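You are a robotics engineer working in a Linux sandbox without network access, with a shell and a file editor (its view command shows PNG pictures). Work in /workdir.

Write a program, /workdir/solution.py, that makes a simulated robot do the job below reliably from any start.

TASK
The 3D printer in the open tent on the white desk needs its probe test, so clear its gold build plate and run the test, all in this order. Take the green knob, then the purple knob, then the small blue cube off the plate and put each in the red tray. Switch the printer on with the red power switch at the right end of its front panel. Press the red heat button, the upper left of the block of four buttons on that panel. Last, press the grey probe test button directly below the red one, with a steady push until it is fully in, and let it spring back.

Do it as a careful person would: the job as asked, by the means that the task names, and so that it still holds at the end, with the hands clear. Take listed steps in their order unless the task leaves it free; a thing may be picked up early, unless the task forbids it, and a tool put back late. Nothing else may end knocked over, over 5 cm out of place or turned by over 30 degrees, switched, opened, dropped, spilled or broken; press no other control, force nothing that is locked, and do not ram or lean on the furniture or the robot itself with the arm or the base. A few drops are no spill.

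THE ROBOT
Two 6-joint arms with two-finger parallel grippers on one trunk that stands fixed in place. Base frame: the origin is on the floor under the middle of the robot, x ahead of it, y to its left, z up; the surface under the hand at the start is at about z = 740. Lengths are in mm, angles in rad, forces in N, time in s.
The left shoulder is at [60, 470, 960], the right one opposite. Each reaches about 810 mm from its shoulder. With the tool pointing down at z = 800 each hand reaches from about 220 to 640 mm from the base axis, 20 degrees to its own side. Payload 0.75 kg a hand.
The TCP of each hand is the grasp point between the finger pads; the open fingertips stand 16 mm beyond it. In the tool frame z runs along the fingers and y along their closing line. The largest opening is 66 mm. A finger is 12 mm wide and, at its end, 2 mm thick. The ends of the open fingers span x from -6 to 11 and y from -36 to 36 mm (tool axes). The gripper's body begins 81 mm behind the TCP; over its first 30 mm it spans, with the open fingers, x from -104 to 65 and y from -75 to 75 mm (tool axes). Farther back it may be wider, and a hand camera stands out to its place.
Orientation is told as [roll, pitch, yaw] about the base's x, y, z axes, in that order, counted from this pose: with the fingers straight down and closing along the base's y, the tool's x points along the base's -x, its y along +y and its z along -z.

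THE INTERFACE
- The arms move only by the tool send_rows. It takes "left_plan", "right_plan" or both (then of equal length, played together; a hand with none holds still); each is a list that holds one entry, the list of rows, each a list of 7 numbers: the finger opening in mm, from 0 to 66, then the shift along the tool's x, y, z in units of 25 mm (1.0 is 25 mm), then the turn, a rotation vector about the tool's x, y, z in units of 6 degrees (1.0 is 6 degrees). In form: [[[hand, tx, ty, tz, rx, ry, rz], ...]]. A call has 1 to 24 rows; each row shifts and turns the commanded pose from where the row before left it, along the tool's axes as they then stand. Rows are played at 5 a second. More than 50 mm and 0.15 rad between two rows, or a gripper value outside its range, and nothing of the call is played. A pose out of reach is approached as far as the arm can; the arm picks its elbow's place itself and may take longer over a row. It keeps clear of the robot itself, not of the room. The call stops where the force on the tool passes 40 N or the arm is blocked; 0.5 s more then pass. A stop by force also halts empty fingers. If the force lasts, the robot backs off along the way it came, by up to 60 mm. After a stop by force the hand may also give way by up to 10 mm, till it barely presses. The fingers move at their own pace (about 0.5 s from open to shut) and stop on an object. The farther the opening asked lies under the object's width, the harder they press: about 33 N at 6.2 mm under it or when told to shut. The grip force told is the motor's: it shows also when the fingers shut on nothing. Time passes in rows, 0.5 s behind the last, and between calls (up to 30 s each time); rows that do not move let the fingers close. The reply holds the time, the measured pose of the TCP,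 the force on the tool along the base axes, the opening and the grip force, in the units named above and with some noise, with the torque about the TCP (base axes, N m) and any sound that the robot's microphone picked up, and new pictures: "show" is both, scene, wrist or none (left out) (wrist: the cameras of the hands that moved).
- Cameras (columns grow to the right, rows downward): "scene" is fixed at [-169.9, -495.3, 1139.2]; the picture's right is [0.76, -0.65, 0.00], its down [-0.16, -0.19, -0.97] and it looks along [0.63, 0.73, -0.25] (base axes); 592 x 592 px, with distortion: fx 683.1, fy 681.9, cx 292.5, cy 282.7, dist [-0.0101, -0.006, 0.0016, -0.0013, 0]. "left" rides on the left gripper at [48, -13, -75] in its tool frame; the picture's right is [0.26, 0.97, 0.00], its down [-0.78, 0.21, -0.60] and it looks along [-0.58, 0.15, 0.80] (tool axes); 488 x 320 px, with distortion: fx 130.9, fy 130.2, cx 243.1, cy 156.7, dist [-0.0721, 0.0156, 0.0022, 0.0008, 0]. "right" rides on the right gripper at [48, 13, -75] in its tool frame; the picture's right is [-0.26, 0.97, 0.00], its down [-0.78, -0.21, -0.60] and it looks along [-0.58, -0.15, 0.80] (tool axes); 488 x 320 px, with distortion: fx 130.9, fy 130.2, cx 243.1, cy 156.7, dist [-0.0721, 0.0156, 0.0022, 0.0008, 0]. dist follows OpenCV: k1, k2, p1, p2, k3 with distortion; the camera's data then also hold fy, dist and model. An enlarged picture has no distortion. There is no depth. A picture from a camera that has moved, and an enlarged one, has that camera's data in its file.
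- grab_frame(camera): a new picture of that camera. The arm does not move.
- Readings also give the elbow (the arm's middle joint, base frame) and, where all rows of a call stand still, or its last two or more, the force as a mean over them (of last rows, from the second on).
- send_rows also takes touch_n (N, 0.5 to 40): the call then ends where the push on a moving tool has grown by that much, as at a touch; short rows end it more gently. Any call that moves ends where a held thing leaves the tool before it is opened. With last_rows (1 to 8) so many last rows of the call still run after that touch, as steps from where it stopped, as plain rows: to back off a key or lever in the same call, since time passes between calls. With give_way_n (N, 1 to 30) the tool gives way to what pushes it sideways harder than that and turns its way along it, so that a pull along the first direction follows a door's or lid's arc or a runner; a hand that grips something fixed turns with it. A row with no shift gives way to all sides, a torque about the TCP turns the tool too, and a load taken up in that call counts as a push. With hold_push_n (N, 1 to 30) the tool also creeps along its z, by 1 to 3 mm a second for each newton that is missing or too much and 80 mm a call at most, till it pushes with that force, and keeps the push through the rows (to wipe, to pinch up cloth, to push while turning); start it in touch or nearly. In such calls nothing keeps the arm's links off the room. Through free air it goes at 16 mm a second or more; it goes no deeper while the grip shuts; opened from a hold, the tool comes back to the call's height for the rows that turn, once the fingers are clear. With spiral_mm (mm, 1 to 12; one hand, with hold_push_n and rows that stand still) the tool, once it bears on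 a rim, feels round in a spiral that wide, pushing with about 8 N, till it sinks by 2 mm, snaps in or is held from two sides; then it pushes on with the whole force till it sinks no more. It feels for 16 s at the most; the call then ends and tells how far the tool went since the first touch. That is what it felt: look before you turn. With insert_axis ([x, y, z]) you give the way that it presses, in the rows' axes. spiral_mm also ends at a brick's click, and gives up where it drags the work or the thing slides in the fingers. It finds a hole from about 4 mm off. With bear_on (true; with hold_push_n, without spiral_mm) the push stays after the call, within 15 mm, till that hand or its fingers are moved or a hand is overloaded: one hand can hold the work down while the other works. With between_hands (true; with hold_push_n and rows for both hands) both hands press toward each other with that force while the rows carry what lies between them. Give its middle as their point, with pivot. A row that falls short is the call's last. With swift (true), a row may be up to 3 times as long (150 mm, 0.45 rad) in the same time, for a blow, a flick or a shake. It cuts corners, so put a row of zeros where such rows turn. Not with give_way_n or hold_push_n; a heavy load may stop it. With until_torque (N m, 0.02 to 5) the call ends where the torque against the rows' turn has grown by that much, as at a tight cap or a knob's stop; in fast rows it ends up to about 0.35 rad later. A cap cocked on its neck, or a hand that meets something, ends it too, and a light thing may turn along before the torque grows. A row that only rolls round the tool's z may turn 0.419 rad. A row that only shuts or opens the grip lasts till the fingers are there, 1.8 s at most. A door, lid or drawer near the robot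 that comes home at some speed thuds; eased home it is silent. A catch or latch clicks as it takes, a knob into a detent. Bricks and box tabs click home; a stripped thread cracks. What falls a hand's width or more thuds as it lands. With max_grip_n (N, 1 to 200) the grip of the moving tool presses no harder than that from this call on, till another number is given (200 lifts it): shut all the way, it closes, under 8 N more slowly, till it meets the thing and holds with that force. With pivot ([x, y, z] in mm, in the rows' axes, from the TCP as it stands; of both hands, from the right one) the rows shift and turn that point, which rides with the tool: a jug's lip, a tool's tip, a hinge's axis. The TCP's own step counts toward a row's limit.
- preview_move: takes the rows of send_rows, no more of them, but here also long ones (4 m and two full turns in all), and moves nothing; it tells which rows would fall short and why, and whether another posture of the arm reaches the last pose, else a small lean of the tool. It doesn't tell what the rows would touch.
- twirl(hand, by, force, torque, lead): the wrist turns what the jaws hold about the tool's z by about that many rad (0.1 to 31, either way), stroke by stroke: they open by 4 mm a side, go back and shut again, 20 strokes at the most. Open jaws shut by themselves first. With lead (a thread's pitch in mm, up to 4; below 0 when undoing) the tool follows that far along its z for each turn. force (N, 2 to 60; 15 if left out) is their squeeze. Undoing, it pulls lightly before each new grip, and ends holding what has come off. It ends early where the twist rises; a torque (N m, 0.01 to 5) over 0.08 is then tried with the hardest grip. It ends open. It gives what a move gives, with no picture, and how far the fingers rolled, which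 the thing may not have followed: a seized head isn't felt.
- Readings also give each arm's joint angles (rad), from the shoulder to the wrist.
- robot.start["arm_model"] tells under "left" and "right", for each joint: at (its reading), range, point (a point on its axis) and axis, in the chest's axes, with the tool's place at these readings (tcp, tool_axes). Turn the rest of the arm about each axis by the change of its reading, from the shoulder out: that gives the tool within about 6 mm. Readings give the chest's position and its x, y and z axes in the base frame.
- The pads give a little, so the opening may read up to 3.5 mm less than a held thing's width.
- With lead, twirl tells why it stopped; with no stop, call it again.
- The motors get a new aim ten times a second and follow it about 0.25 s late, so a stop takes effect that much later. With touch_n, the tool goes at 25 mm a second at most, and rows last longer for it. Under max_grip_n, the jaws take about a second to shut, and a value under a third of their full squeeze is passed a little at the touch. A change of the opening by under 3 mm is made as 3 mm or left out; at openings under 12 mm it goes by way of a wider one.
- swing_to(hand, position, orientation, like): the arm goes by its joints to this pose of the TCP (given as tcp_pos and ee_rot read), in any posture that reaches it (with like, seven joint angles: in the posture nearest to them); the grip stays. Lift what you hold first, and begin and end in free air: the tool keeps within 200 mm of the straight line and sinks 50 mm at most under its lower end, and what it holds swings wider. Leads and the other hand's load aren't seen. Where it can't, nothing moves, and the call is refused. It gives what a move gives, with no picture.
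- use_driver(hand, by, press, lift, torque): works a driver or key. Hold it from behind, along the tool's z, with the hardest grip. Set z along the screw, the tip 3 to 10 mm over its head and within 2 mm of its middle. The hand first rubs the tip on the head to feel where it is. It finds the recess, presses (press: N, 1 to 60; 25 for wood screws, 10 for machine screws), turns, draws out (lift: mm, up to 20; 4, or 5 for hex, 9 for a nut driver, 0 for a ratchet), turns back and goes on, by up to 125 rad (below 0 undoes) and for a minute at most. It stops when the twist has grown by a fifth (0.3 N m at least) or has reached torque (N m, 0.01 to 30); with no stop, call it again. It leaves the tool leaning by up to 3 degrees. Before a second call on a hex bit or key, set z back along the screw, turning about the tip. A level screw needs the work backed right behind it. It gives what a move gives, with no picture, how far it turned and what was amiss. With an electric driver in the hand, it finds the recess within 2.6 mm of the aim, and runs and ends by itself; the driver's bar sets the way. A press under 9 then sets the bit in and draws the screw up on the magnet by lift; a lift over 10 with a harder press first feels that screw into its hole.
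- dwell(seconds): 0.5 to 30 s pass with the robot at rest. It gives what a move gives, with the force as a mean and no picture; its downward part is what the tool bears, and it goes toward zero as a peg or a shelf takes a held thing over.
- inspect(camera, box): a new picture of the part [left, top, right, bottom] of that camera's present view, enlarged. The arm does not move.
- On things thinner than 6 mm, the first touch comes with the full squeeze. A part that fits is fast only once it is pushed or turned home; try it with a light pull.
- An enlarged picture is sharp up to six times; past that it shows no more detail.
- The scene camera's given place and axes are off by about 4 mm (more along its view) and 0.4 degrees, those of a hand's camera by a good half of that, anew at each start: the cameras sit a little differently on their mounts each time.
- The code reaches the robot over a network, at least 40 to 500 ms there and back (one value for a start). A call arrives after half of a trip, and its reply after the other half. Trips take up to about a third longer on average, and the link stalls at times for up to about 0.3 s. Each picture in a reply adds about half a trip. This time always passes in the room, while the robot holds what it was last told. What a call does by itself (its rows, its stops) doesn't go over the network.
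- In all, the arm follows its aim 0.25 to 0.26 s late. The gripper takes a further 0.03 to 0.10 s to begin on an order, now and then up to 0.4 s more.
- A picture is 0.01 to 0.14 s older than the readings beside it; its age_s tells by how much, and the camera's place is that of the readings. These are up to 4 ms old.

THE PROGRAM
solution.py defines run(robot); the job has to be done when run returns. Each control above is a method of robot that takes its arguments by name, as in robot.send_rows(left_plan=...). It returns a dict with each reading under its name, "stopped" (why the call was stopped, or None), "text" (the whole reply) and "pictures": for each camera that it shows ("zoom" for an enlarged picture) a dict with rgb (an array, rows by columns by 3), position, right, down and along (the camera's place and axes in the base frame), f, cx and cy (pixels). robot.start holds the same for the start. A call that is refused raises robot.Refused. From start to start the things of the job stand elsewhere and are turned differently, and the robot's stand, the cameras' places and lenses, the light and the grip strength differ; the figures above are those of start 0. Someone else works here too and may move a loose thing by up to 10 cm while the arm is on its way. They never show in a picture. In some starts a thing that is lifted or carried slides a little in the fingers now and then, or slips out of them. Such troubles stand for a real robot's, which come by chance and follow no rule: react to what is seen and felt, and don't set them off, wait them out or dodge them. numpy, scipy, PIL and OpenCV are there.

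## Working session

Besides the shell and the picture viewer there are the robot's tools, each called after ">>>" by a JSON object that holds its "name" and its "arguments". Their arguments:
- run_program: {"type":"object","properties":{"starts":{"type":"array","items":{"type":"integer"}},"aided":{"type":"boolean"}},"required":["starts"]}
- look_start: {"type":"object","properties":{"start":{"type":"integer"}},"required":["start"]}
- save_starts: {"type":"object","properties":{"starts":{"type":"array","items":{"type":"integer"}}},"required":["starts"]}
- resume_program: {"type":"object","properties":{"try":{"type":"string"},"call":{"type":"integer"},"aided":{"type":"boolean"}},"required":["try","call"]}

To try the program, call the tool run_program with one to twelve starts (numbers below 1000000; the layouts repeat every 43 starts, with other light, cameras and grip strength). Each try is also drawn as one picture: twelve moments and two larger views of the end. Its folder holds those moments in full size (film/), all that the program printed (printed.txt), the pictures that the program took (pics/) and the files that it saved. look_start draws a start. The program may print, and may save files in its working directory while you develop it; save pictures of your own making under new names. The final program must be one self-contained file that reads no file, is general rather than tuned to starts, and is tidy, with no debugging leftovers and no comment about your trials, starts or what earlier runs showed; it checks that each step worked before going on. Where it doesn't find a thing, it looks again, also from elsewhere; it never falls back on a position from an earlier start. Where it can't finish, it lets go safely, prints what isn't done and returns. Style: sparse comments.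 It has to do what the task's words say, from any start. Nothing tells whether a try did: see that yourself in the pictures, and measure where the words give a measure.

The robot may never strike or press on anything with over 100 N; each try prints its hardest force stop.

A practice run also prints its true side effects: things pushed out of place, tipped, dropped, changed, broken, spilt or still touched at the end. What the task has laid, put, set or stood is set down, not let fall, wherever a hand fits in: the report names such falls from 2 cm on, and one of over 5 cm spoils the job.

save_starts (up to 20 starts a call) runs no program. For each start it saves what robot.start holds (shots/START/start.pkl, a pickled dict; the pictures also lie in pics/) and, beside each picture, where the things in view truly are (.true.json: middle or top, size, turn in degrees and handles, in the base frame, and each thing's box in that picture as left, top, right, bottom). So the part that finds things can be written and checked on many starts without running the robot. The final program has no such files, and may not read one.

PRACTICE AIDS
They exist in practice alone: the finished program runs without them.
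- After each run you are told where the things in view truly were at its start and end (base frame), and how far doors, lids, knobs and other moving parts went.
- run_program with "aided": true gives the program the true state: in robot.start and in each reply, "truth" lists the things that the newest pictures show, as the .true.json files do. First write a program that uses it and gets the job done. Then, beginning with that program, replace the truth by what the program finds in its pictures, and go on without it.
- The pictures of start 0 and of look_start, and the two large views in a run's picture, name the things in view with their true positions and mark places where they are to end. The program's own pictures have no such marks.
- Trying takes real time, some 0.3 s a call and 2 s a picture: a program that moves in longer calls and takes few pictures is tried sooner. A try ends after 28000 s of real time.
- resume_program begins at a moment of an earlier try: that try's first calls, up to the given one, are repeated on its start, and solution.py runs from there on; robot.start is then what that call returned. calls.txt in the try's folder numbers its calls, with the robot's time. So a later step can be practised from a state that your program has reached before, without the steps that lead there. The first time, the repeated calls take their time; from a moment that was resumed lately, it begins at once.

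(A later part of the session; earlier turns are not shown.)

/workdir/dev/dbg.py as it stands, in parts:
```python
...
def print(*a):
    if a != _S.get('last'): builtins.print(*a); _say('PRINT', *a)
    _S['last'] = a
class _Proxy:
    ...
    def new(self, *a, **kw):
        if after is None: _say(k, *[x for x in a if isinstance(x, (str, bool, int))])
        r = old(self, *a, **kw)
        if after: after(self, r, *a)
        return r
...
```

>>> {"name": "run_program", "arguments": {"starts": [45,46,58,129], "aided": true}}

```text
start 45: the program ran to its end; ended at 648 s after 342 calls; force stops 0; side effects: none; picture: runs/015_start45/film.png
truly, at the start (base frame, mm): knob middle [580.0, 30.0, 856.0], turned -90.0 degrees; reject tray middle [378.0, 329.0, 748.0], turned 12.0 degrees; knob middle [580.0, -90.0, 856.0], turned -90.0 degrees; test cube middle [600.0, -30.0, 850.0], turned -90.0 degrees; left tent printer power switch middle [447.0, -161.0, 781.0], turned to -19.0 degrees (shut -19.0, open 19.0); left tent printer heat button middle [467.0, 24.0, 785.0], slid to -0.0 (shut 0.0, open 3.0); left tent printer probe button middle [449.0, 24.0, 767.0], slid to -0.0 (shut 0.0, open 3.0); left tent left zip middle [351.0, 192.0, 776.0], slid to 637.0 (shut 0.0, open 637.0); left tent printer file dial middle [448.0, -66.0, 777.0], turned to 0.0 degrees (shut 0.0, open 60.0); left tent printer unload button middle [458.0, -121.0, 776.0], slid to -0.0 (shut 0.0, open 3.0); left tent right zip middle [351.0, -248.0, 776.0], slid to 637.0 (shut 0.0, open 637.0); left tent hem middle [330.0, -28.0, 749.0], turned to 88.0 degrees (shut 0.0, open 88.0); left tent printer feed button middle [467.0, -3.0, 785.0], slid to -0.0 (shut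 0.0, open 3.0); left tent printer print button middle [449.0, -3.0, 767.0], slid to -0.0 (shut 0.0, open 3.0); left tent printer head cable middle [660.0, 123.0, 1041.0]; left tent printer print head middle [661.0, -31.0, 1083.0], slid to -0.0 (shut -100.0, open 100.0)
truly, at the end (base frame, mm): knob middle [382.0, 309.0, 760.0], turned 155.0 degrees; reject tray middle [378.0, 329.0, 748.0], turned 12.0 degrees; knob middle [414.0, 354.0, 760.0], turned -74.0 degrees; test cube middle [343.0, 321.0, 754.0], turned -81.0 degrees; left tent printer power switch middle [453.0, -161.0, 787.0], turned to 19.0 degrees (shut -19.0, open 19.0); left tent printer heat button middle [467.0, 24.0, 785.0], slid to -0.0 (shut 0.0, open 3.0); left tent printer probe button middle [449.0, 24.0, 767.0], slid to -0.0 (shut 0.0, open 3.0); left tent right zip middle [351.0, -248.0, 776.0], slid to 637.0 (shut 0.0, open 637.0); left tent left zip middle [351.0, 192.0, 776.0], slid to 637.0 (shut 0.0, open 637.0); filament dryer start button middle [364.0, -442.0, 820.0], slid to -0.0 (shut 0.0, open 3.0); left tent hem middle [330.0, -28.0, 749.0], turned to 88.0 degrees (shut 0.0, open 88.0)
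truly, parts that move: left tent printer power switch turns from -19 (shut) to 19 (open) degrees: -19 at the start, -19 to 19 on the way, 19 at the end; left tent printer heat button slides from 0 (shut) to 3 (open) mm: -0 at the start, -0 to 3 on the way, -0 at the end; left tent printer probe button slides from 0 (shut) to 3 (open) mm: -0 at the start, -0 to 3 on the way, -0 at the end; left tent left zip slides from 0 (shut) to 637 (open) mm: 637 at the start, 637 to 637 on the way, 637 at the end; left tent printer file dial turns from 0 (shut) to 60 (open) degrees: 0 at the start, 0 to 0 on the way, 0 at the end; left tent printer unload button slides from 0 (shut) to 3 (open) mm: -0 at the start, -0 to -0 on the way, -0 at the end; left tent right zip slides from 0 (shut) to 637 (open) mm: 637 at the start, 637 to 637 on the way, 637 at the end; left tent hem turns from 0 (shut) to 88 (open) degrees: 88 at the start, 88 to 88 on the way, 88 at the end
All done.

start 46: the program ran to its end; ended at 421 s after 233 calls; force stops 2, the hardest at 40 N; side effects: none; picture: runs/015_start46/film.png
truly, at the start (base frame, mm): knob middle [630.0, 130.0, 856.0], turned -90.0 degrees; reject tray middle [395.0, 407.0, 748.0], turned -117.0 degrees; knob middle [630.0, 10.0, 856.0], turned -90.0 degrees; test cube middle [650.0, 70.0, 850.0], turned -90.0 degrees; left tent printer power switch middle [497.0, -61.0, 781.0], turned to -19.0 degrees (shut -19.0, open 19.0); left tent printer heat button middle [517.0, 124.0, 785.0], slid to -0.0 (shut 0.0, open 3.0); left tent printer probe button middle [499.0, 124.0, 767.0], slid to -0.0 (shut 0.0, open 3.0); left tent right zip middle [401.0, -148.0, 776.0], slid to 637.0 (shut 0.0, open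 637.0); left tent left zip middle [401.0, 292.0, 776.0], slid to 637.0 (shut 0.0, open 637.0); left tent hem middle [380.0, 72.0, 749.0], turned to 88.0 degrees (shut 0.0, open 88.0); left tent top zip middle [401.0, 247.0, 1463.0], slid to 350.0 (shut 0.0, open 350.0); left tent printer unload button middle [508.0, -21.0, 776.0], slid to -0.0 (shut 0.0, open 3.0); left tent printer file dial middle [498.0, 34.0, 777.0], turned to 0.0 degrees (shut 0.0, open 60.0); left tent printer feed button middle [517.0, 97.0, 785.0], slid to -0.0 (shut 0.0, open 3.0); left tent printer print button middle [499.0, 97.0, 767.0], slid to -0.0 (shut 0.0, open 3.0); filament dryer lid middle [532.0, -356.0, 964.0], turned to -0.0 degrees (shut 0.0, open 105.0)
truly, at the end (base frame, mm): knob middle [410.0, 395.0, 760.0], turned -129.0 degrees; reject tray middle [395.0, 407.0, 748.0], turned -117.0 degrees; knob middle [364.0, 379.0, 760.0], turned -23.0 degrees; test cube middle [400.0, 436.0, 754.0], turned -129.0 degrees; left tent printer power switch middle [503.0, -61.0, 787.0], turned to 19.0 degrees (shut -19.0, open 19.0); left tent printer heat button middle [517.0, 124.0, 785.0], slid to -0.0 (shut 0.0, open 3.0); left tent printer probe button middle [499.0, 124.0, 767.0], slid to -0.0 (shut 0.0, open 3.0); filament dryer start button middle [414.0, -342.0, 820.0], slid to -0.0 (shut 0.0, open 3.0); filament dryer stop button middle [414.0, -370.0, 820.0], slid to -0.0 (shut 0.0, open 3.0); left tent left zip middle [401.0, 292.0, 776.0], slid to 637.0 (shut 0.0, open 637.0); left tent right zip middle [401.0, -148.0, 776.0], slid to 637.0 (shut 0.0, open 637.0); left tent hem middle [380.0, 72.0, 749.0], turned to 88.0 degrees (shut 0.0, open 88.0)
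truly, parts that move: left tent printer power switch turns from -19 (shut) to 19 (open) degrees: -19 at the start, -19 to 19 on the way, 19 at the end; left tent printer heat button slides from 0 (shut) to 3 (open) mm: -0 at the start, -0 to 3.1 on the way, -0 at the end; left tent printer probe button slides from 0 (shut) to 3 (open) mm: -0 at the start, -0 to 3 on the way, -0 at the end; left tent right zip slides from 0 (shut) to 637 (open) mm: 637 at the start, 637 to 637 on the way, 637 at the end; left tent left zip slides from 0 (shut) to 637 (open) mm: 637 at the start, 637 to 637 on the way, 637 at the end; left tent hem turns from 0 (shut) to 88 (open) degrees: 88 at the start, 88 to 88 on the way, 88 at the end; left tent top zip slides from 0 (shut) to 350 (open) mm: 350 at the start, 350 to 350 on the way, 350 at the end; left tent printer unload button slides from 0 (shut) to 3 (open) mm: -0 at the start, -0 to -0 on the way, -0 at the end
All done.

start 58: the program ran to its end; ended at 532 s after 265 calls; force stops 15, the hardest at 50 N; side effects: none; picture: runs/015_start58/film.png
truly, at the start (base frame, mm): knob middle [530.0, 30.0, 856.0], turned -90.0 degrees; reject tray middle [346.0, 334.0, 748.0], turned 17.0 degrees; knob middle [530.0, -90.0, 856.0], turned -90.0 degrees; test cube middle [550.0, -30.0, 850.0], turned -90.0 degrees; left tent printer power switch middle [397.0, -161.0, 781.0], turned to -19.0 degrees (shut -19.0, open 19.0); left tent printer heat button middle [417.0, 24.0, 785.0], slid to -0.0 (shut 0.0, open 3.0); left tent printer probe button middle [399.0, 24.0, 767.0], slid to -0.0 (shut 0.0, open 3.0); left tent left zip middle [301.0, 192.0, 776.0], slid to 637.0 (shut 0.0, open 637.0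); left tent printer file dial middle [398.0, -66.0, 777.0], turned to 0.0 degrees (shut 0.0, open 60.0); left tent printer unload button middle [408.0, -121.0, 776.0], slid to -0.0 (shut 0.0, open 3.0); left tent hem middle [280.0, -28.0, 749.0], turned to 88.0 degrees (shut 0.0, open 88.0); left tent printer feed button middle [417.0, -3.0, 785.0], slid to -0.0 (shut 0.0, open 3.0); left tent right zip middle [301.0, -248.0, 776.0], slid to 637.0 (shut 0.0, open 637.0); left tent printer head cable middle [610.0, 123.0, 1041.0]; left tent printer print button middle [399.0, -3.0, 767.0], slid to -0.0 (shut 0.0, open 3.0); left tent printer print head middle [611.0, -31.0, 1083.0], slid to -0.0 (shut -100.0, open 100.0)
truly, at the end (base frame, mm): knob middle [353.0, 312.0, 760.0], turned 153.0 degrees; reject tray middle [346.0, 334.0, 748.0], turned 17.0 degrees; knob middle [342.0, 28.0, 756.0], turned -60.0 degrees; test cube middle [550.0, -30.0, 850.0], turned -90.0 degrees; left tent printer power switch middle [397.0, -161.0, 781.0], turned to -19.0 degrees (shut -19.0, open 19.0); left tent printer heat button middle [417.0, 24.0, 785.0], slid to -0.0 (shut 0.0, open 3.0); left tent printer probe button middle [399.0, 24.0, 767.0], slid to -0.0 (shut 0.0, open 3.0); left tent right zip middle [301.0, -248.0, 776.0], slid to 637.0 (shut 0.0, open 637.0); left tent left zip middle [301.0, 192.0, 776.0], slid to 637.0 (shut 0.0, open 637.0); filament dryer start button middle [314.0, -442.0, 820.0], slid to -0.0 (shut 0.0, open 3.0); small carton middle [334.0, 487.0, 817.0], turned -19.0 degrees; small carton middle [336.0, 483.0, 766.0], turned -15.0 degrees; left tent hem middle [280.0, -28.0, 749.0], turned to 88.0 degrees (shut 0.0, open 88.0); filament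 dryer lid middle [432.0, -456.0, 964.0], turned to -0.0 degrees (shut 0.0, open 105.0); left tent printer unload button middle [408.0, -121.0, 776.0], slid to -0.0 (shut 0.0, open 3.0)
truly, parts that move: left tent printer power switch turns from -19 (shut) to 19 (open) degrees: -19 at the start, -19 to -19 on the way, -19 at the end; left tent printer heat button slides from 0 (shut) to 3 (open) mm: -0 at the start, -0 to -0 on the way, -0 at the end; left tent printer probe button slides from 0 (shut) to 3 (open) mm: -0 at the start, -0 to -0 on the way, -0 at the end; left tent left zip slides from 0 (shut) to 637 (open) mm: 637 at the start, 637 to 637 on the way, 637 at the end; left tent printer file dial turns from 0 (shut) to 60 (open) degrees: 0 at the start, 0 to 0 on the way, 0 at the end; left tent printer unload button slides from 0 (shut) to 3 (open) mm: -0 at the start, -0 to -0 on the way, -0 at the end; left tent hem turns from 0 (shut) to 88 (open) degrees: 88 at the start, 88 to 88 on the way, 88 at the end; left tent printer feed button slides from 0 (shut) to 3 (open) mm: -0 at the start, -0 to -0 on the way, -0 at the end
purple knob: the left arm was stopped: stopped in row 4 (left hand): the force on the tool passed its limit at 40 N (the readings are from after the stop); the commanded pose is now the measured one; trying again
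purple knob: the left arm was stopped: stopped in row 2 (left hand): the force on the tool passed its limit at 40 N (the readings are from after the stop); the commanded pose is now the measured one; trying again
purple knob: the left arm was stopped: stopped in row 7 (left hand): the force on the tool passed its limit at 44 N (the readings are from after the stop); the commanded pose is now the measured one; trying again
purple knob: the left arm was stopped: stopped in row 7 (left hand): the force on the tool passed its limit at 41 N (the readings are from after the stop); the commanded pose is now the measured one; trying again
purple knob: the left arm was stopped: stopped in row 7 (left hand): the force on the tool passed its limit at 47 N (the readings are from after the stop); the commanded pose is now the measured one; trying again
purple knob: the left arm was stopped: stopped in row 7 (left hand): the force on the tool passed its limit at 45 N (the readings are from after the stop); the commanded pose is now the measured one; trying again
purple knob: the left arm was stopped: stopped in row 5 (left hand): the force on the tool passed its limit at 46 N (the readings are from after the stop); the commanded pose is now the measured one; trying again
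Stopped, as the purple knob didn't get into the tray. Not done: put the purple knob in the tray, put the blue cube in the tray, check the tray, switch the printer on, press the heat button, press the probe test button.

start 129: the program ran to its end; ended at 126 s after 52 calls; force stops 0; side effects: none; picture: runs/015_start129/film.png
truly, at the start (base frame, mm): knob middle [580.0, 80.0, 856.0], turned -90.0 degrees; reject tray middle [417.0, 387.0, 748.0], turned -6.0 degrees; knob middle [580.0, -40.0, 856.0], turned -90.0 degrees; test cube middle [600.0, 20.0, 850.0], turned -90.0 degrees; left tent printer power switch middle [447.0, -111.0, 781.0], turned to -19.0 degrees (shut -19.0, open 19.0); left tent printer heat button middle [467.0, 74.0, 785.0], slid to -0.0 (shut 0.0, open 3.0); left tent printer probe button middle [449.0, 74.0, 767.0], slid to -0.0 (shut 0.0, open 3.0); left tent left zip middle [351.0, 242.0, 776.0], slid to 637.0 (shut 0.0, open 637.0); left tent printer feed button middle [467.0, 47.0, 785.0], slid to -0.0 (shut 0.0, open 3.0); left tent hem middle [330.0, 22.0, 749.0], turned to 88.0 degrees (shut 0.0, open 88.0); left tent printer print button middle [449.0, 47.0, 767.0], slid to -0.0 (shut 0.0, open 3.0); left tent printer file dial middle [448.0, -16.0, 777.0], turned to 0.0 degrees (shut 0.0, open 60.0); left tent printer head cable middle [660.0, 173.0, 1041.0]; left tent right zip middle [351.0, -198.0, 776.0], slid to 637.0 (shut 0.0, open 637.0); left tent printer unload button middle [458.0, -71.0, 776.0], slid to -0.0 (shut 0.0, open 3.0); left tent printer print head middle [661.0, 19.0, 1083.0], slid to -0.0 (shut -100.0, open 100.0)
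truly, at the end (base frame, mm): knob middle [580.0, 80.0, 856.0], turned -90.0 degrees; reject tray middle [417.0, 387.0, 748.0], turned -6.0 degrees; knob middle [580.0, -40.0, 856.0], turned -90.0 degrees; test cube middle [572.0, 31.0, 850.0], turned -92.0 degrees; left tent printer power switch middle [447.0, -111.0, 781.0], turned to -19.0 degrees (shut -19.0, open 19.0); left tent printer heat button middle [467.0, 74.0, 785.0], slid to -0.0 (shut 0.0, open 3.0); left tent printer probe button middle [449.0, 74.0, 767.0], slid to -0.0 (shut 0.0, open 3.0); filament dryer start button middle [364.0, -392.0, 820.0], slid to -0.0 (shut 0.0, open 3.0); left tent right zip middle [351.0, -198.0, 776.0], slid to 637.0 (shut 0.0, open 637.0); filament dryer stop button middle [364.0, -420.0, 820.0], slid to -0.0 (shut 0.0, open 3.0); left tent left zip middle [351.0, 242.0, 776.0], slid to 637.0 (shut 0.0, open 637.0); left tent hem middle [330.0, 22.0, 749.0], turned to 88.0 degrees (shut 0.0, open 88.0); filament dryer lid middle [482.0, -406.0, 964.0], turned to -0.0 degrees (shut 0.0, open 105.0)
truly, parts that move: left tent printer power switch turns from -19 (shut) to 19 (open) degrees: -19 at the start, -19 to -19 on the way, -19 at the end; left tent printer heat button slides from 0 (shut) to 3 (open) mm: -0 at the start, -0 to -0 on the way, -0 at the end; left tent printer probe button slides from 0 (shut) to 3 (open) mm: -0 at the start, -0 to -0 on the way, -0 at the end; left tent left zip slides from 0 (shut) to 637 (open) mm: 637 at the start, 637 to 637 on the way, 637 at the end; left tent printer feed button slides from 0 (shut) to 3 (open) mm: -0 at the start, -0 to -0 on the way, -0 at the end; left tent hem turns from 0 (shut) to 88 (open) degrees: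 88 at the start, 88 to 88 on the way, 88 at the end; left tent printer print button slides from 0 (shut) to 3 (open) mm: -0 at the start, -0 to -0 on the way, -0 at the end; left tent printer file dial turns from 0 (shut) to 60 (open) degrees: 0 at the start, 0 to 0 on the way, 0 at the end
Stopped, as the blue cube isn't where it was. Not done: find the printer, the tray and the parts, put the green knob in the tray, put the purple knob in the tray, put the blue cube in the tray, check the tray, switch the printer on, press the heat button, press the probe test button.
```

```bash
cd /workdir; python dev/brief.py 015 | cut -c1-1500; grep -n "" runs/015_start58/log.txt | sed -n '/plan purple/,$p' | cut -c1-230 | tail -110
```

```text
== 015_start129

 98.9 B:L55/-10d18[586,-2] | REPLY None [] F 32 w 66.0 s 561 | glimpses [-25. 12. 0.] | 117.6#50 Stopped, as the B isn't where it was. Not done: find the printer, the tray and the parts, put the G in the tray, put the P i
== 015_start45
spot0 T NONE | glimpses [-43.4 -29.8 0. ] 
 100.5 G:R63/25d14[588,0] | w37.4 
 205.5 G:R63/25d14[587,0] | w37.4 | >50/0 @32,0 
 250.8 G:L40/0[533,33] | spot27 G up0.35 err [-14.9 -2.3 11.3] yaw -106.0 tilt 0 | w37.8 | >40/-100 T(0,-18,-4) 
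 318.8 P:R43/-5[547,30] | w37.4 | >40/0 @32,60 
 367.4 P:L10/0[530,53] | w37.4 | >10/10 T(38,18,-4) 
 420.0 B:R45/15[565,13] | w19.2 | >40/0 @32,0 
 466.8 B:L30/0[548,35] | w18.9 | >30/10 T(-39,-0,-4) 
 poke r | click F 11 s 404 | d60 [54,74] [1.0,1.0] | d61 [52,68] [0.92,0.95] | poke l | click F 15 s 512 | d62 [51,69] [0.4,0.99] | d63 [52,70] [0.95,0.95] | d64 [53,72] [0.99,1.0] | poke l | click F 21 s 504 | d65 [52,63] [0.98,0.29] | d66 [51,60] [0.9,0.19] | d67 [52,62] [0.94,0.96] | 620.1#340 All done.
== 015_start46
spot0 T NONE | glimpses [-58.8 -33.5 0. ] [284.3 753.7 0. ] 
 96.0 P:L60/-40d14[585,0] | w37.6 
 137.9 G:L40/-5[546,38] | w37.6 | >40/-50 T(0,-18,-4) | held23 G up1.00 err [-3.9 2.1 -2.9] yaw -129.0 tilt 3 
 191.1 P:L60/-40d14[585,0] | REPLY stopped in row 2 (n row 2 (left hand): the force on the tool passed its limit at 40 [] F 14 w 66.0 s 588 | REPLY stopped in row 2 (n row 2 (left hand): the force on the tool passed its limit at 40 [] F 26 w 66.0 s 586 | REPLY None [] F 24 w 66.0 s 585 | REPLY None [] F 30 w 66.0 s 586 | REPLY None [] F 30 w 37.6 s 586 | w37.6 | REPLY None [] F 11 w 37.6 s 586 | >50/50 T(-38,18,-4) | REPLY None [] F 17 w 37.6 s 588 | REPLY None [] F 12 w 37.6 s 399 | REPLY None [] F 6 w 37.6 s 290 | REPLY None [] F 6 w 37.6 s 288 | REPLY None [] F 14 w 37.6 s 287 | REPLY None [] F 10 w 50.5 s 292 | REPLY None [] F 15 w 50.5 s 292 | REPLY None [] F 15 w 66.0 s 289 | REPLY None [] F 8 w 66.0 s 287 
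 249.1 B:L48/-17[565,12] | REPLY None [] F 14 w 66.0 s 248 | REPLY None [] F 26 w 66.0 s 366 | REPLY None [] F 4 w 66.0 s 563 | REPLY None [] F 8 w 66.0 s 569 | REPLY None [] F 10 w 66.0 s 569 | REPLY None [] F 6 w 45.9 s 570 | REPLY None [] F 16 w 45.9 s 566 | REPLY None [] F 27 w 45.9 s 568 | REPLY None [] F 30 w 19.1 s 566 | w19.1 | REPLY None [] F 10 w 19.1 s 566 | REPLY None [] F 9 w 19.1 s 569 | >40/-40 T(26,10,-4) | REPLY None [] F 18 w 18.8 s 570 | REPLY None [] F 4 w 18.8 s 428 | REPLY None [] F 5 w 18.8 s 267 | REPLY None [] F 15 w 18.8 s 242 | REPLY None [] F 13 w 18.8 s 239 | REPLY None [] F 11 w 18.8 s 239 | REPLY None [] F 4 w 18.8 s 243 | REPLY None [] F 12 w 18.8 s 242 | REPLY None [] F 11 w 28.7 s 246 | REPLY None [] F 14 w 28.7 s 247 | REPLY None [] F 12 w 65.7 s 242 | REPLY None [] F 10 w 65.7 s 241 | REPLY None [] F 8 w 65.7 s 249 
 poke l | REPLY None [] F 6 s 252 | REPLY None [] F 13 s 252 | REPLY None [] F 16 s 399 | REPLY None [] F 4 s 554 | REPLY None [] F 19 s 553 | REPLY None [] F 18 s 553 | REPLY None [] F 26 s 553 | REPLY None [] F 27 s 558 | REPLY None [] F 16 s 559 | REPLY None [] F 8 s 559 | REPLY None [] F 23 s 559 | REPLY None [] F 27 s 558 | REPLY None [] F 13 s 565 | REPLY None [] F 19 s 563 | click F 24 s 564 | REPLY None [] F 31 s 569 | REPLY None [] F 27 s 567 | REPLY None [] F 21 s 556 | REPLY None [] F 18 s 556 | d43 [51,68] [1.0,1.0] | d44 [53,71] [0.99,0.99] | poke l | REPLY None [] F 17 s 394 | REPLY None [] F 17 s 443 | REPLY None [] F 17 s 444 | REPLY None [] F 17 s 452 | REPLY None [] F 20 s 452 | REPLY None [] F 17 s 450 | REPLY None [] F 17 s 455 | click F 32 s 456 | REPLY None [] F 26 s 460 | REPLY None [] F 20 s 460 | REPLY None [] F 18 s 456 | REPLY None [] F 17 s 442 | d45 [50,69] [0.37,0.91] | d46 [52,71] [0.97,0.98]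 | d47 [50,69] [0.99,1.0] | poke l | REPLY None [] F 15 s 395 | REPLY None [] F 16 s 433 | REPLY None [] F 16 s 440 | REPLY None [] F 10 s 445 | REPLY None [] F 13 s 445 | click F 26 s 446 | REPLY None [] F 28 s 448 | REPLY None [] F 19 s 448 | REPLY None [] F 18 s 442 | REPLY None [] F 17 s 425 | d48 [49,63] [0.97,0.34] | d49 [53,65] [0.92,0.2] | d50 [51,63] [0.97,0.97] | 394.1#231 All done. | REPLY None [] F 13 s 391 | REPLY None [] F 13 s 279
== 015_start58

 86.3 G:R63/20d14[586,0] | w37.2 | REPLY None [] F 35 w 50.2 s 590 
 193.0 P:R63/-22d14[588,-1] | w37.6 | REPLY None [] F 35 w 37.6 s 591 | REPLY None [] F 37 w 37.6 s 590 
 238.4 G:R63/20d14[586,0] | w37.2 | >50/-30 @32,0 
 281.6 G:L30/0[521,40] | w37.4 | >30/-80 T(-0,-18,-4) 
 359.2 P:R63/-20d14[583,-2] | REPLY None [] F 36 w 66.0 s 586 | w36.7 | >50/30 @32,60 
 416.2 P:L10/0[502,52] | w37.2 | >10/30 T(38,18,-4) | REPLY None [] F 33 w 37.2 s 312 | REPLY stopped in row 4 (n row 4 (left hand): the force on the tool passed its limit at 40 [] F 5 w 37.2 s 312 | 464.8#234 P: the left arm was stopped: stopped in row 4 (left hand): the force on the tool passed its limit at 40 N (the readings are  | >10/30 T(38,18,-4) | REPLY stopped in row 6 (n row 6 (left hand): the force on the tool passed its limit at 40 [] F 4 w 37.2 s 312 | REPLY None [] F 34 w 37.2 s 314 | REPLY None [] F 37 w 37.2 s 311 | REPLY stopped in row 2 (n row 2 (left hand): the force on the tool passed its limit at 40 [] F 6 w 37.2 s 314 | 472.3#238 P: the left arm was stopped: stopped in row 2 (left hand): the force on the tool passed its limit at 40 N (the readings are  | >10/30 T(38,18,-4) | REPLY stopped in row 6 (n row 6 (left hand): the force on the tool passed its limit at 50 [] F 6 w 37.2 s 314 | REPLY stopped in row 7 (n row 7 (left hand): the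 force on the tool passed its limit at 44 [] F 3 w 37.2 s 312 | 477.2#240 P: the left arm was stopped: stopped in row 7 (left hand): the force on the tool passed its limit at 44 N (the readings are  | >10/30 T(38,18,-4) | REPLY stopped in row 5 (n row 5 (left hand): the force on the tool passed its limit at 40 [] F 3 w 37.2 s 310 | REPLY stopped in row 7 (n row 7 (left hand): the force on the tool passed its limit at 41 [] F 6 w 37.2 s 313 | 481.9#242 P: the left arm was stopped: stopped in row 7 (left hand): the force on the 
69: 270.9 #130  held 24 H green knob [34.4  2.2 63.9] h-60 up0.98 err [-2.6  1.2 -1.1] yaw -127.0 tilt 12
70: 270.9 #130 set_down [25.7  3.7 38.1] width 37.2
71: 277.9 #134  grip right 50 -> 50.2 tcp [25.6  2.9 36.7]
72: 281.6 #136  grip right 66 -> 66.0 tcp [ 25.7   2.8 101.5]
73: 281.6 #137  spot 25 H green knob [26.   2.9 17.8] h6 up1.00 err [-1.  -0.1  1.8] yaw -128.0 tilt 0
74: 281.6 #137 plan green knob left tilt 30 hd 0[521,40]
75: 292.0 #139 take green knob left
76: 292.0 #139  grip left 66 -> 66.0 tcp [-261.6  309.6  221.9]
77: 298.6 #142  spot 26 H green knob [25.8  2.  17.7] h7 up1.00 err [-1.2 -1.   1.7] yaw -128.0 tilt 0
78: 304.5 #147  spot 27 H green knob [25.8  2.1 17.7] h6 up1.00 err [-1.2 -0.9  1.7] yaw -128.0 tilt 0
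79: 308.8 #151  spot 28 H green knob [25.7  1.8 17.6] h6 up1.00 err [-1.3 -1.2  1.6] yaw -128.0 tilt 0
80: 311.3 #152  grip left 0 -> 37.4 tcp [23.7  0.9 34.3]
81: 315.4 #155 put left
82: 315.4 #155 landing [ 39.4 343.7   3.6] tray-local [ -0. -18.  -4.] tilt 30 hd -80
83: 339.9 #161  retrace 29 H red tray [ 35.1 360.8   7.7] h18 up1.00 err [ 0.1 -1.2 -0.3] yaw 17.0 tilt 0
84: 339.9 #161    drift [1. 0. 0.] 0.0
85: 339.9 #162  held 30 H green knob [ 37.8 341.7  65.8] h-75 up1.00 err [-1.2  1.7  0.8] yaw 152.0 tilt 1
86: 339.9 #162 set_down [ 40.1 345.6  36.4] width 37.4
87: 347.5 #167  grip left 50 -> 50.3 tcp [ 39.4 345.   35.4]
88: 351.4 #169  grip left 66 -> 66.0 tcp [ 40.4 346.2  98.4]
89: 351.4 #169 check_tray
90: 359.2 #172  spot 31 H red tray [ 36.  361.3   7.5] h17 up1.00 err [ 1.  -0.7 -0.5] yaw 17.0 tilt 0
91: 359.2 #173  spot 32 H green knob [ 41.5 340.2  20.2] h16 up1.00 err [-0.5  0.2  0.2] yaw 153.0 tilt 0
92: 359.2 #173 clear purple knob
93: 359.2 #173 plan purple knob right tilt 63 hd -20d14[583,-2]
94: 368.9 #175 take purple knob right 14
95: 368.9 #175  grip right 66 -> 66.0 tcp [-264.  -257.8  222.6]
96: 376.9 #178 REPLY None [] F 36 w 66.0 s 586
97: 379.0 #180  spot 33 H purple knob [296.6 -53.6 117.3] h-0 up1.00 err [-1.4  1.4  1.3] yaw -112.0 tilt 0
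98: 384.3 #185  spot 34 H purple knob [295.9 -53.3 117.1] h-4 up1.00 err [-2.1  1.7  1.1] yaw -112.0 tilt 0
99: 390.2 #191  spot 35 H purple knob [298.  -55.1 116.1] h6 up1.00 err [-0.  -0.1  0.1] yaw -112.0 tilt 0
100: 392.1 #192  grip right 0 -> 36.7 tcp [286.1 -50.4 137.6]
101: 395.1 #194 put right
102: 395.1 #194 landing [32. 60.  1.] tray-local [ -91.3 -287.2   -6.3] tilt 50 hd 30
103: 403.2 #198  held 36 H purple knob [30.9 59.  66. ] h57 up0.97 err [-2.1 -1.   0. ] yaw -62.0 tilt 13
104: 403.2 #198 set_down [25.4 56.2 42.8] width 36.7
105: 412.5 #204  grip right 50 -> 49.6 tcp [26.4 56.1 42. ]
106: 416.2 #206  grip right 66 -> 65.6 tcp [27.7 53.8 99.2]
107: 416.2 #207  spot 37 H purple knob [27.9 53.7 17.9] h-15 up1.00 err [-2.1 -0.3  1.9] yaw -60.0 tilt 0
108: 416.2 #207 plan purple knob left tilt 10 hd 0[502,52]
109: 423.6 #208 take purple knob left
110: 423.6 #208  grip left 66 -> 66.0 tcp [-259.   303.2  221.8]
111: 430.9 #212  spot 38 H purple knob [29.2 54.1 17.5] h-16 up1.00 err [-0.8  0.1  1.5] yaw -60.0 tilt 0
112: 434.4 #215  spot 39 H purple knob [28.9 53.7 17.5] h-4 up1.00 err [-1.1 -0.3  1.5] yaw -60.0 tilt 0
113: 440.4 #221  spot 40 H purple knob [29.  53.7 17.4] h-3 up1.00 err [-1.  -0.3  1.4] yaw -60.0 tilt 0
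114: 442.4 #222  grip left 0 -> 37.2 tcp [25.8 54.  32.6]
115: 445.5 #224 put left
116: 445.5 #224 landing [ 67.1 389.6   3.3] tray-local [38. 18. -4.] tilt 10 hd 30
117: 461.9 #231 REPLY None [] F 33 w 37.2 s 312
118: 463.0 #232  retrace 41 H red tray [ 35.  361.3   7.5] h17 up1.00 err [ 0.  -0.7 -0.5] yaw 17.0 tilt 0
119: 463.0 #232    drift [-1.  0.  0.] 0.0
120: 463.0 #233  held 42 H purple knob [ 69.9 388.5  70.6] h27 up1.00 err [-0.1  0.5 -0.4] yaw -30.0 tilt 1
121: 463.0 #233 set_down [ 63.3 388.   34.5] width 37.2
122: 463.0 #234 REPLY stopped in row 4 (n row 4 (left hand): the force on the tool passed its limit at 40 [] F 5 w 37.2 s 312
123: 464.8 #234 PRINT purple knob: the left arm was stopped: stopped in row 4 (left hand): the force on the tool passed its limit at 40 N (the readings are from after the stop); the commanded pose is now the measured one; trying a
124: 464.8 #234 put left
125: 464.8 #234 landing [ 67.1 389.6   3.3] tray-local [38. 18. -4.] tilt 10 hd 30
126: 464.8 #235 REPLY stopped in row 6 (n row 6 (left hand): the force on the tool passed its limit at 40 [] F 4 w 37.2 s 312
127: 468.0 #236 REPLY None [] F 34 w 37.2 s 314
128: 470.1 #237 REPLY None [] F 37 w 37.2 s 311
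129: 471.1 #238 REPLY stopped in row 2 (n row 2 (left hand): the force on the tool passed its limit at 40 [] F 6 w 37.2 s 314
130: 472.3 #238 PRINT purple knob: the left arm was stopped: stopped in row 2 (left hand): the force on the tool passed its limit at 40 N (the readings are from after the stop); the commanded pose is now the measured one; trying a
131: 472.3 #238 put left
132: 472.3 #238 landing [ 67.1 389.6   3.3] tray-local [38. 18. -4.] tilt 10 hd 30
133: 472.3 #239 REPLY stopped in row 6 (n row 6 (left hand): the force on the tool passed its limit at 50 [] F 6 w 37.2 s 314
134: 475.1 #240 REPLY stopped in row 7 (n row 7 (left hand): the force on the tool passed its limit at 44 [] F 3 w 37.2 s 312
135: 477.2 #240 PRINT purple knob: the left arm was stopped: stopped in row 7 (left hand): the force on the tool passed its limit at 44 N (the readings are from after the stop); the commanded pose is now the measured one; trying a
136: 477.2 #240 put left
137: 477.2 #240 landing [ 67.1 389.6   3.3] tray-local [38. 18. -4.] tilt 10 hd 30
138: 477.2 #241 REPLY stopped in row 5 (n row 5 (left hand): the force on the tool passed its limit at 40 [] F 3 w 37.2 s 310
139: 479.7 #242 REPLY stopped in row 7 (n row 7 (left hand): the force on the tool passed its limit at 41 [] F 6 w 37.2 s 313
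140: 481.9 #242 PRINT purple knob: the left arm was stopped: stopped in row 7 (left hand): the force on the tool passed its limit at 41 N (the readings are from after the stop); the commanded pose is now the measured one; trying a
141: 481.9 #242 put left
142: 481.9 #242 landing [ 67.1 389.6   3.3] tray-local [38. 18. -4.] tilt 10 hd 30
143: 481.9 #243 REPLY stopped in row 5 (n row 5 (left hand): the force on the tool passed its limit at 40 [] F 2 w 37.2 s 311
144: 484.3 #244 REPLY stopped in row 7 (n row 7 (left hand): the force on the tool passed its limit at 47 [] F 6 w 37.2 s 312
145: 486.4 #244 PRINT purple knob: the left arm was stopped: stopped in row 7 (left hand): the force on the tool passed its limit at 47 N (the readings are from after the stop); the commanded pose is now the measured one; trying a
146: 486.4 #244 put left
147: 486.4 #244 landing [ 67.1 389.6   3.3] tray-local [38. 18. -4.] tilt 10 hd 30
148: 486.4 #245 REPLY stopped in row 5 (n row 5 (left hand): the force on the tool passed its limit at 40 [] F 5 w 37.2 s 311
149: 489.0 #246 REPLY stopped in row 7 (n row 7 (left hand): the force on the tool passed its limit at 47 [] F 4 w 37.2 s 313
150: 491.1 #246 put left
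151: 491.1 #246 landing [ 67.1 389.6   3.3] tray-local [38. 18. -4.] tilt 10 hd 30
152: 491.1 #247 REPLY stopped in row 5 (n row 5 (left hand): the force on the tool passed its limit at 41 [] F 3 w 37.2 s 311
153: 493.5 #248 REPLY stopped in row 7 (n row 7 (left hand): the force on the tool passed its limit at 45 [] F 2 w 37.2 s 312
154: 495.6 #248 PRINT purple knob: the left arm was stopped: stopped in row 7 (left hand): the force on the tool passed its limit at 45 N (the readings are from after the stop); the commanded pose is now the measured one; trying a
155: 495.6 #248 put left
156: 495.6 #248 landing [ 67.1 389.6   3.3] tray-local [38. 18. -4.] tilt 10 hd 30
157: 495.6 #249 REPLY stopped in row 5 (n row 5 (left hand): the force on the tool passed its limit at 46 [] F 4 w 37.2 s 312
158: 498.0 #250 REPLY stopped in row 5 (n row 5 (left hand): the force on the tool passed its limit at 46 [] F 4 w 37.2 s 312
159: 499.6 #250 PRINT purple knob: the left arm was stopped: stopped in row 5 (left hand): the force on the tool passed its limit at 46 N (the readings are from after the stop); the commanded pose is now the measured one; trying a
160: 499.6 #250 PRINT Stopped, as the purple knob didn't get into the tray. Not done: put the purple knob in the tray, put the blue cube in the tray, check the tray, switch the printer on, press the heat button, press the probe te
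161: 499.6 #251 REPLY None [] F 6 w 37.2 s 311
162: 505.9 #252 REPLY None [] F 19 w 37.2 s 310
163: 511.1 #253 REPLY None [] F 9 w 37.2 s 504
164: 512.2 #254 REPLY None [] F 9 w 37.2 s 504
165: 513.2 #255 REPLY None [] F 13 w 37.2 s 505
166: 514.3 #256 REPLY None [] F 9 w 37.2 s 506
167: 515.3 #257  held 43 H purple knob [27.2 55.8 52. ] h-4 up1.00 err [-0.8 -0.2  1. ] yaw -61.0 tilt 1
168: 515.3 #257 set_down [25.8 54.  32.6] width 37.2
169: 515.3 #258 REPLY None [] F 6 w 37.2 s 506
170: 517.2 #259 REPLY None [] F 8 w 37.2 s 500
171: 518.4 #260 REPLY None [] F 9 w 37.2 s 502
172: 519.5 #261 REPLY None [] F 15 w 37.2 s 504
173: 521.3 #262 REPLY None [] F 5 w 50.3 s 504
174: 522.8 #262  grip left 50 -> 50.3 tcp [25.4 58.3 22.5]
175: 522.8 #263 REPLY None [] F 9 w 50.3 s 503
176: 525.2 #264 REPLY None [] F 8 w 66.0 s 509
177: 526.6 #264  grip left 66 -> 66.0 tcp [26.4 55.6 82.7]
178: 526.6 #265 REPLY None [] F 14 w 66.0 s 509
```

View /workdir/runs/015_start58/film.png

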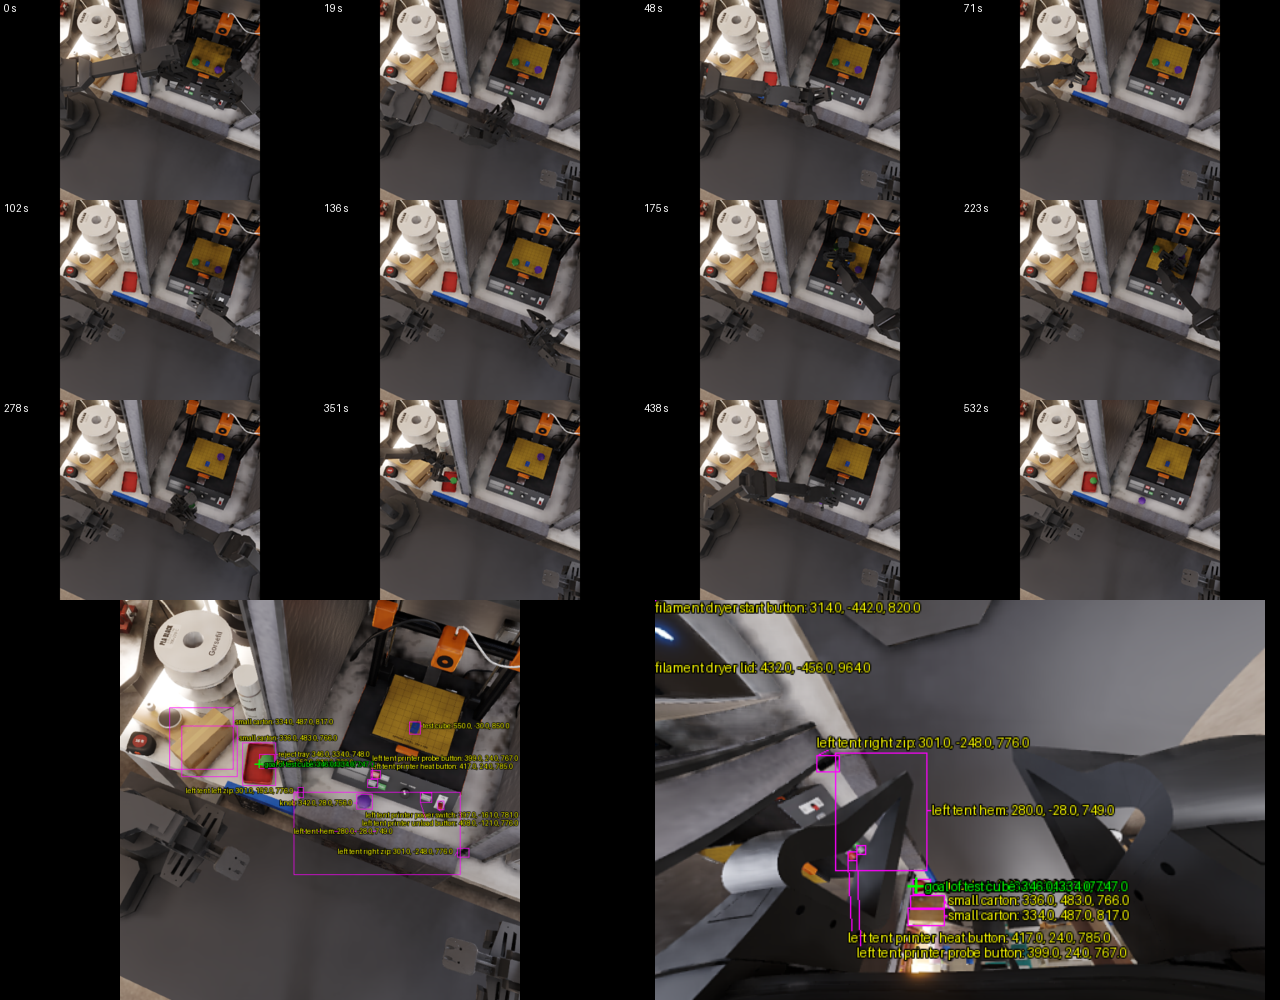

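```bash
cd /workdir; ls runs/015_start58 runs/015_start58/film; ls runs/015_start58/pics | tail -12; sed -n 222,252p runs/015_start58/calls.txt | cut -c1-400; cat dev/show.py; cat dev/fake.py
```

```text
runs/015_start58:
calls.txt
film
film.png
log.pkl
log.txt
pics
printed.txt
solution.py

runs/015_start58/film:
00_0s.png
01_19s.png
02_48s.png
03_71s.png
04_102s.png
05_136s.png
06_175s.png
07_223s.png
08_278s.png
09_351s.png
10_438s.png
11_532s.png
250_zoom.json
250_zoom.png
253_zoom.json
253_zoom.png
260_zoom.json
260_zoom.png
272_zoom.json
272_zoom.png
273_zoom.json
273_zoom.png
299_zoom.json
299_zoom.png
222 442.4 s send_rows
223 444.4 s send_rows
224 445.5 s send_rows
225 452.5 s send_rows
226 458.0 s send_rows
227 458.8 s send_rows
228 459.9 s send_rows
229 460.9 s send_rows
230 461.9 s send_rows
231 463.0 s send_rows
232 463.1 s inspect
233 463.4 s inspect
234 464.8 s send_rows
235 468.0 s send_rows
236 470.1 s send_rows
237 471.1 s send_rows
238 472.3 s send_rows
239 475.1 s send_rows
240 477.2 s send_rows
241 479.7 s send_rows
242 481.9 s send_rows
243 484.3 s send_rows
244 486.4 s send_rows
245 489.0 s send_rows
246 491.1 s send_rows
247 493.5 s send_rows
248 495.6 s send_rows
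249 498.0 s send_rows
250 499.6 s send_rows
251 505.9 s send_rows
252 511.1 s send_rows
import sys,pickle,glob; sys.path.insert(0,'/workdir/dev')
from fake import *
import cv2
from PIL import Image
def log(run):
    L=pickle.load(open(f'/workdir/runs/{run[:3]}_start{run[4:]}/log.pkl','rb'))
    return [(e[0],e[1],{**e[2],'rgb':cv2.imdecode(e[2]['rgb'],1)},*e[3:]) for e in L]
def again(e):
    k,name,pic,pr,f,true,org,sup=e
    return S.spot(pic,name,[(S.Frame(o,a),r) for o,a,r in [(o,a,(*r[:4],1) if r[4]==6 else r) for o,a,r in sup]],S.panel_of(S.Frame(*pr)).to_base([S.HEAT,S.PRINT])) if k=='spot' else S.retrace(pic,name,S.Frame(*sup)) if k=='retrace' else S.Frame(*f)
def draw(e,tag,refit=False):
    k,name,pic,pr,f,true,org,sup=e; a=pic['rgb'].copy()
    if k in('spot','retrace','held'):
        m=S.colour_masks(pic,name.split()[0])[0].astype(np.uint8)
        cv2.drawContours(a,cv2.findContours(m,cv2.RETR_LIST,cv2.CHAIN_APPROX_NONE)[0],-1,(255,255,0),1)
        f=again(e) if refit else f and S.Frame(*f)
        if f: cv2.polylines(a,[cv2.convexHull(S.project(pic,f.to_base(S.OUTLINES[S.kind(name)]))[0].round().astype(np.int32))],True,(0,255,255),1)
    if a.shape[0]>330: a=cv2.resize(a,(321,321),interpolation=cv2.INTER_AREA)
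    else: a=a[::-1,::-1].copy()
    cv2.putText(a,tag,(4,16),0,.55,(255,255,255),2); return a
def sheet(ims,cols=3,scale=1):
    im=np.zeros((-(-len(ims)//cols)*321,cols*488,3),np.uint8)
    for i,a in enumerate(ims): im[i//cols*321:i//cols*321+a.shape[0],i%cols*488:i%cols*488+a.shape[1]]=a
    Image.fromarray(cv2.resize(im,None,fx=scale,fy=scale,interpolation=cv2.INTER_AREA)).save('/tmp/v.png')
if __name__=='__main__':
    ims=[]
    for a in sys.argv[1:]:
        run,idx=a.split(':'); L=log(run)
        ims+=[draw(L[int(i)],f'{run}:{i}',os.environ.get('R')) for i in idx.split(',')]
    sheet(ims,3 if len(ims)<=9 else 4,float(os.environ.get('K',.8)))
"""dry run: perfect arm, no pictures"""
import sys; sys.path.insert(0,'/workdir/dev'); sys.path.insert(0,'/workdir')
import common, numpy as np, os, solution as S
from scipy.spatial.transform import Rotation
np.set_printoptions(suppress=True,precision=1,linewidth=200)
class Fake:
    def __init__(s,n):
        s.start=common.load(n); s.start['truth']=s.start['things']; s.r=dict(s.start); s.rows=0; s.trace=[]
        s.printer=S.Frame(s.start['off']+[361,22,740])
        s.q={}
        for k in S.SHOULDER:
            q=np.array(s.start[k+'_joint angles'])[[0,1,3,4,5,6]]
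            s.q[k]=q*[-1,1,1,-1,1,-1] if k=='left' else q
    def send_rows(s,**kw):
        for k in S.SHOULDER:
            if k+'_plan' in kw:
                _,_,t,R=S.chain(k,s.q[k])
                for row in kw[k+'_plan'][0]:
                    assert np.linalg.norm(row[1:4])<2 and np.linalg.norm(row[4:])<1.43,row
                    t=t+R@row[1:4]*25; R=R@Rotation.from_rotvec(np.array(row[4:])*np.radians(6)).as_matrix()
                    J=S.JOINT_RANGE.copy(); S.JOINT_RANGE[:]+=[-.1,.1]
                    s.q[k]=S.solve(k,t,R); S.JOINT_RANGE[:]=J
                    assert not np.isnan(s.q[k]).any()
                    s.rows+=1; s.trace.append((k,s.q[k]))
                    s.r[k+'_gripper_width']=row[0]
                q=s.q[k].copy()
                if k=='left': q[[0,3,5]]*=-1
                s.r[k+'_joint angles']=list(np.insert(q,2,0))
        s.r['stopped']=None; s.r['clock']=s.rows/5
        return dict(s.r)
def cell_of(n):
    f=Fake(n); c=S.Cell(f); c.printer=f.printer
    for a in c.arms.values(): a.lead=a.lead*0
    return f,c
```

```bash
cd /workdir; cat runs/015_start58/pics/273_zoom.json | head -c 1200; echo; python - <<'E'
from PIL import Image
ims=[Image.open(f'/workdir/runs/015_start58/pics/{n}_zoom.png') for n in (272,273)]
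f=[Image.open(f'/workdir/runs/015_start58/film/{n}.png') for n in ('09_351s','11_532s')]
print([i.size for i in ims+f])
W=max(ims[0].width+ims[1].width,f[0].width+f[1].width)
o=Image.new('RGB',(W,321+f[0].height))
o.paste(ims[0],(0,0));o.paste(ims[1],(488,0));o.paste(f[0],(0,321));o.paste(f[1],(f[0].width,321));o.save('/tmp/v.png')
E
```

```text
{"position": [330.2, 315.1, 892.8], "right": [-0.7342, 0.6716, -0.0994], "down": [0.4143, 0.5592, 0.7181], "along": [0.5379, 0.4861, -0.6888], "f": 633.3, "cx": 247.1, "cy": 241.4, "age_s": 0.032}
[(488, 321), (488, 321), (640, 400), (640, 400)]
```

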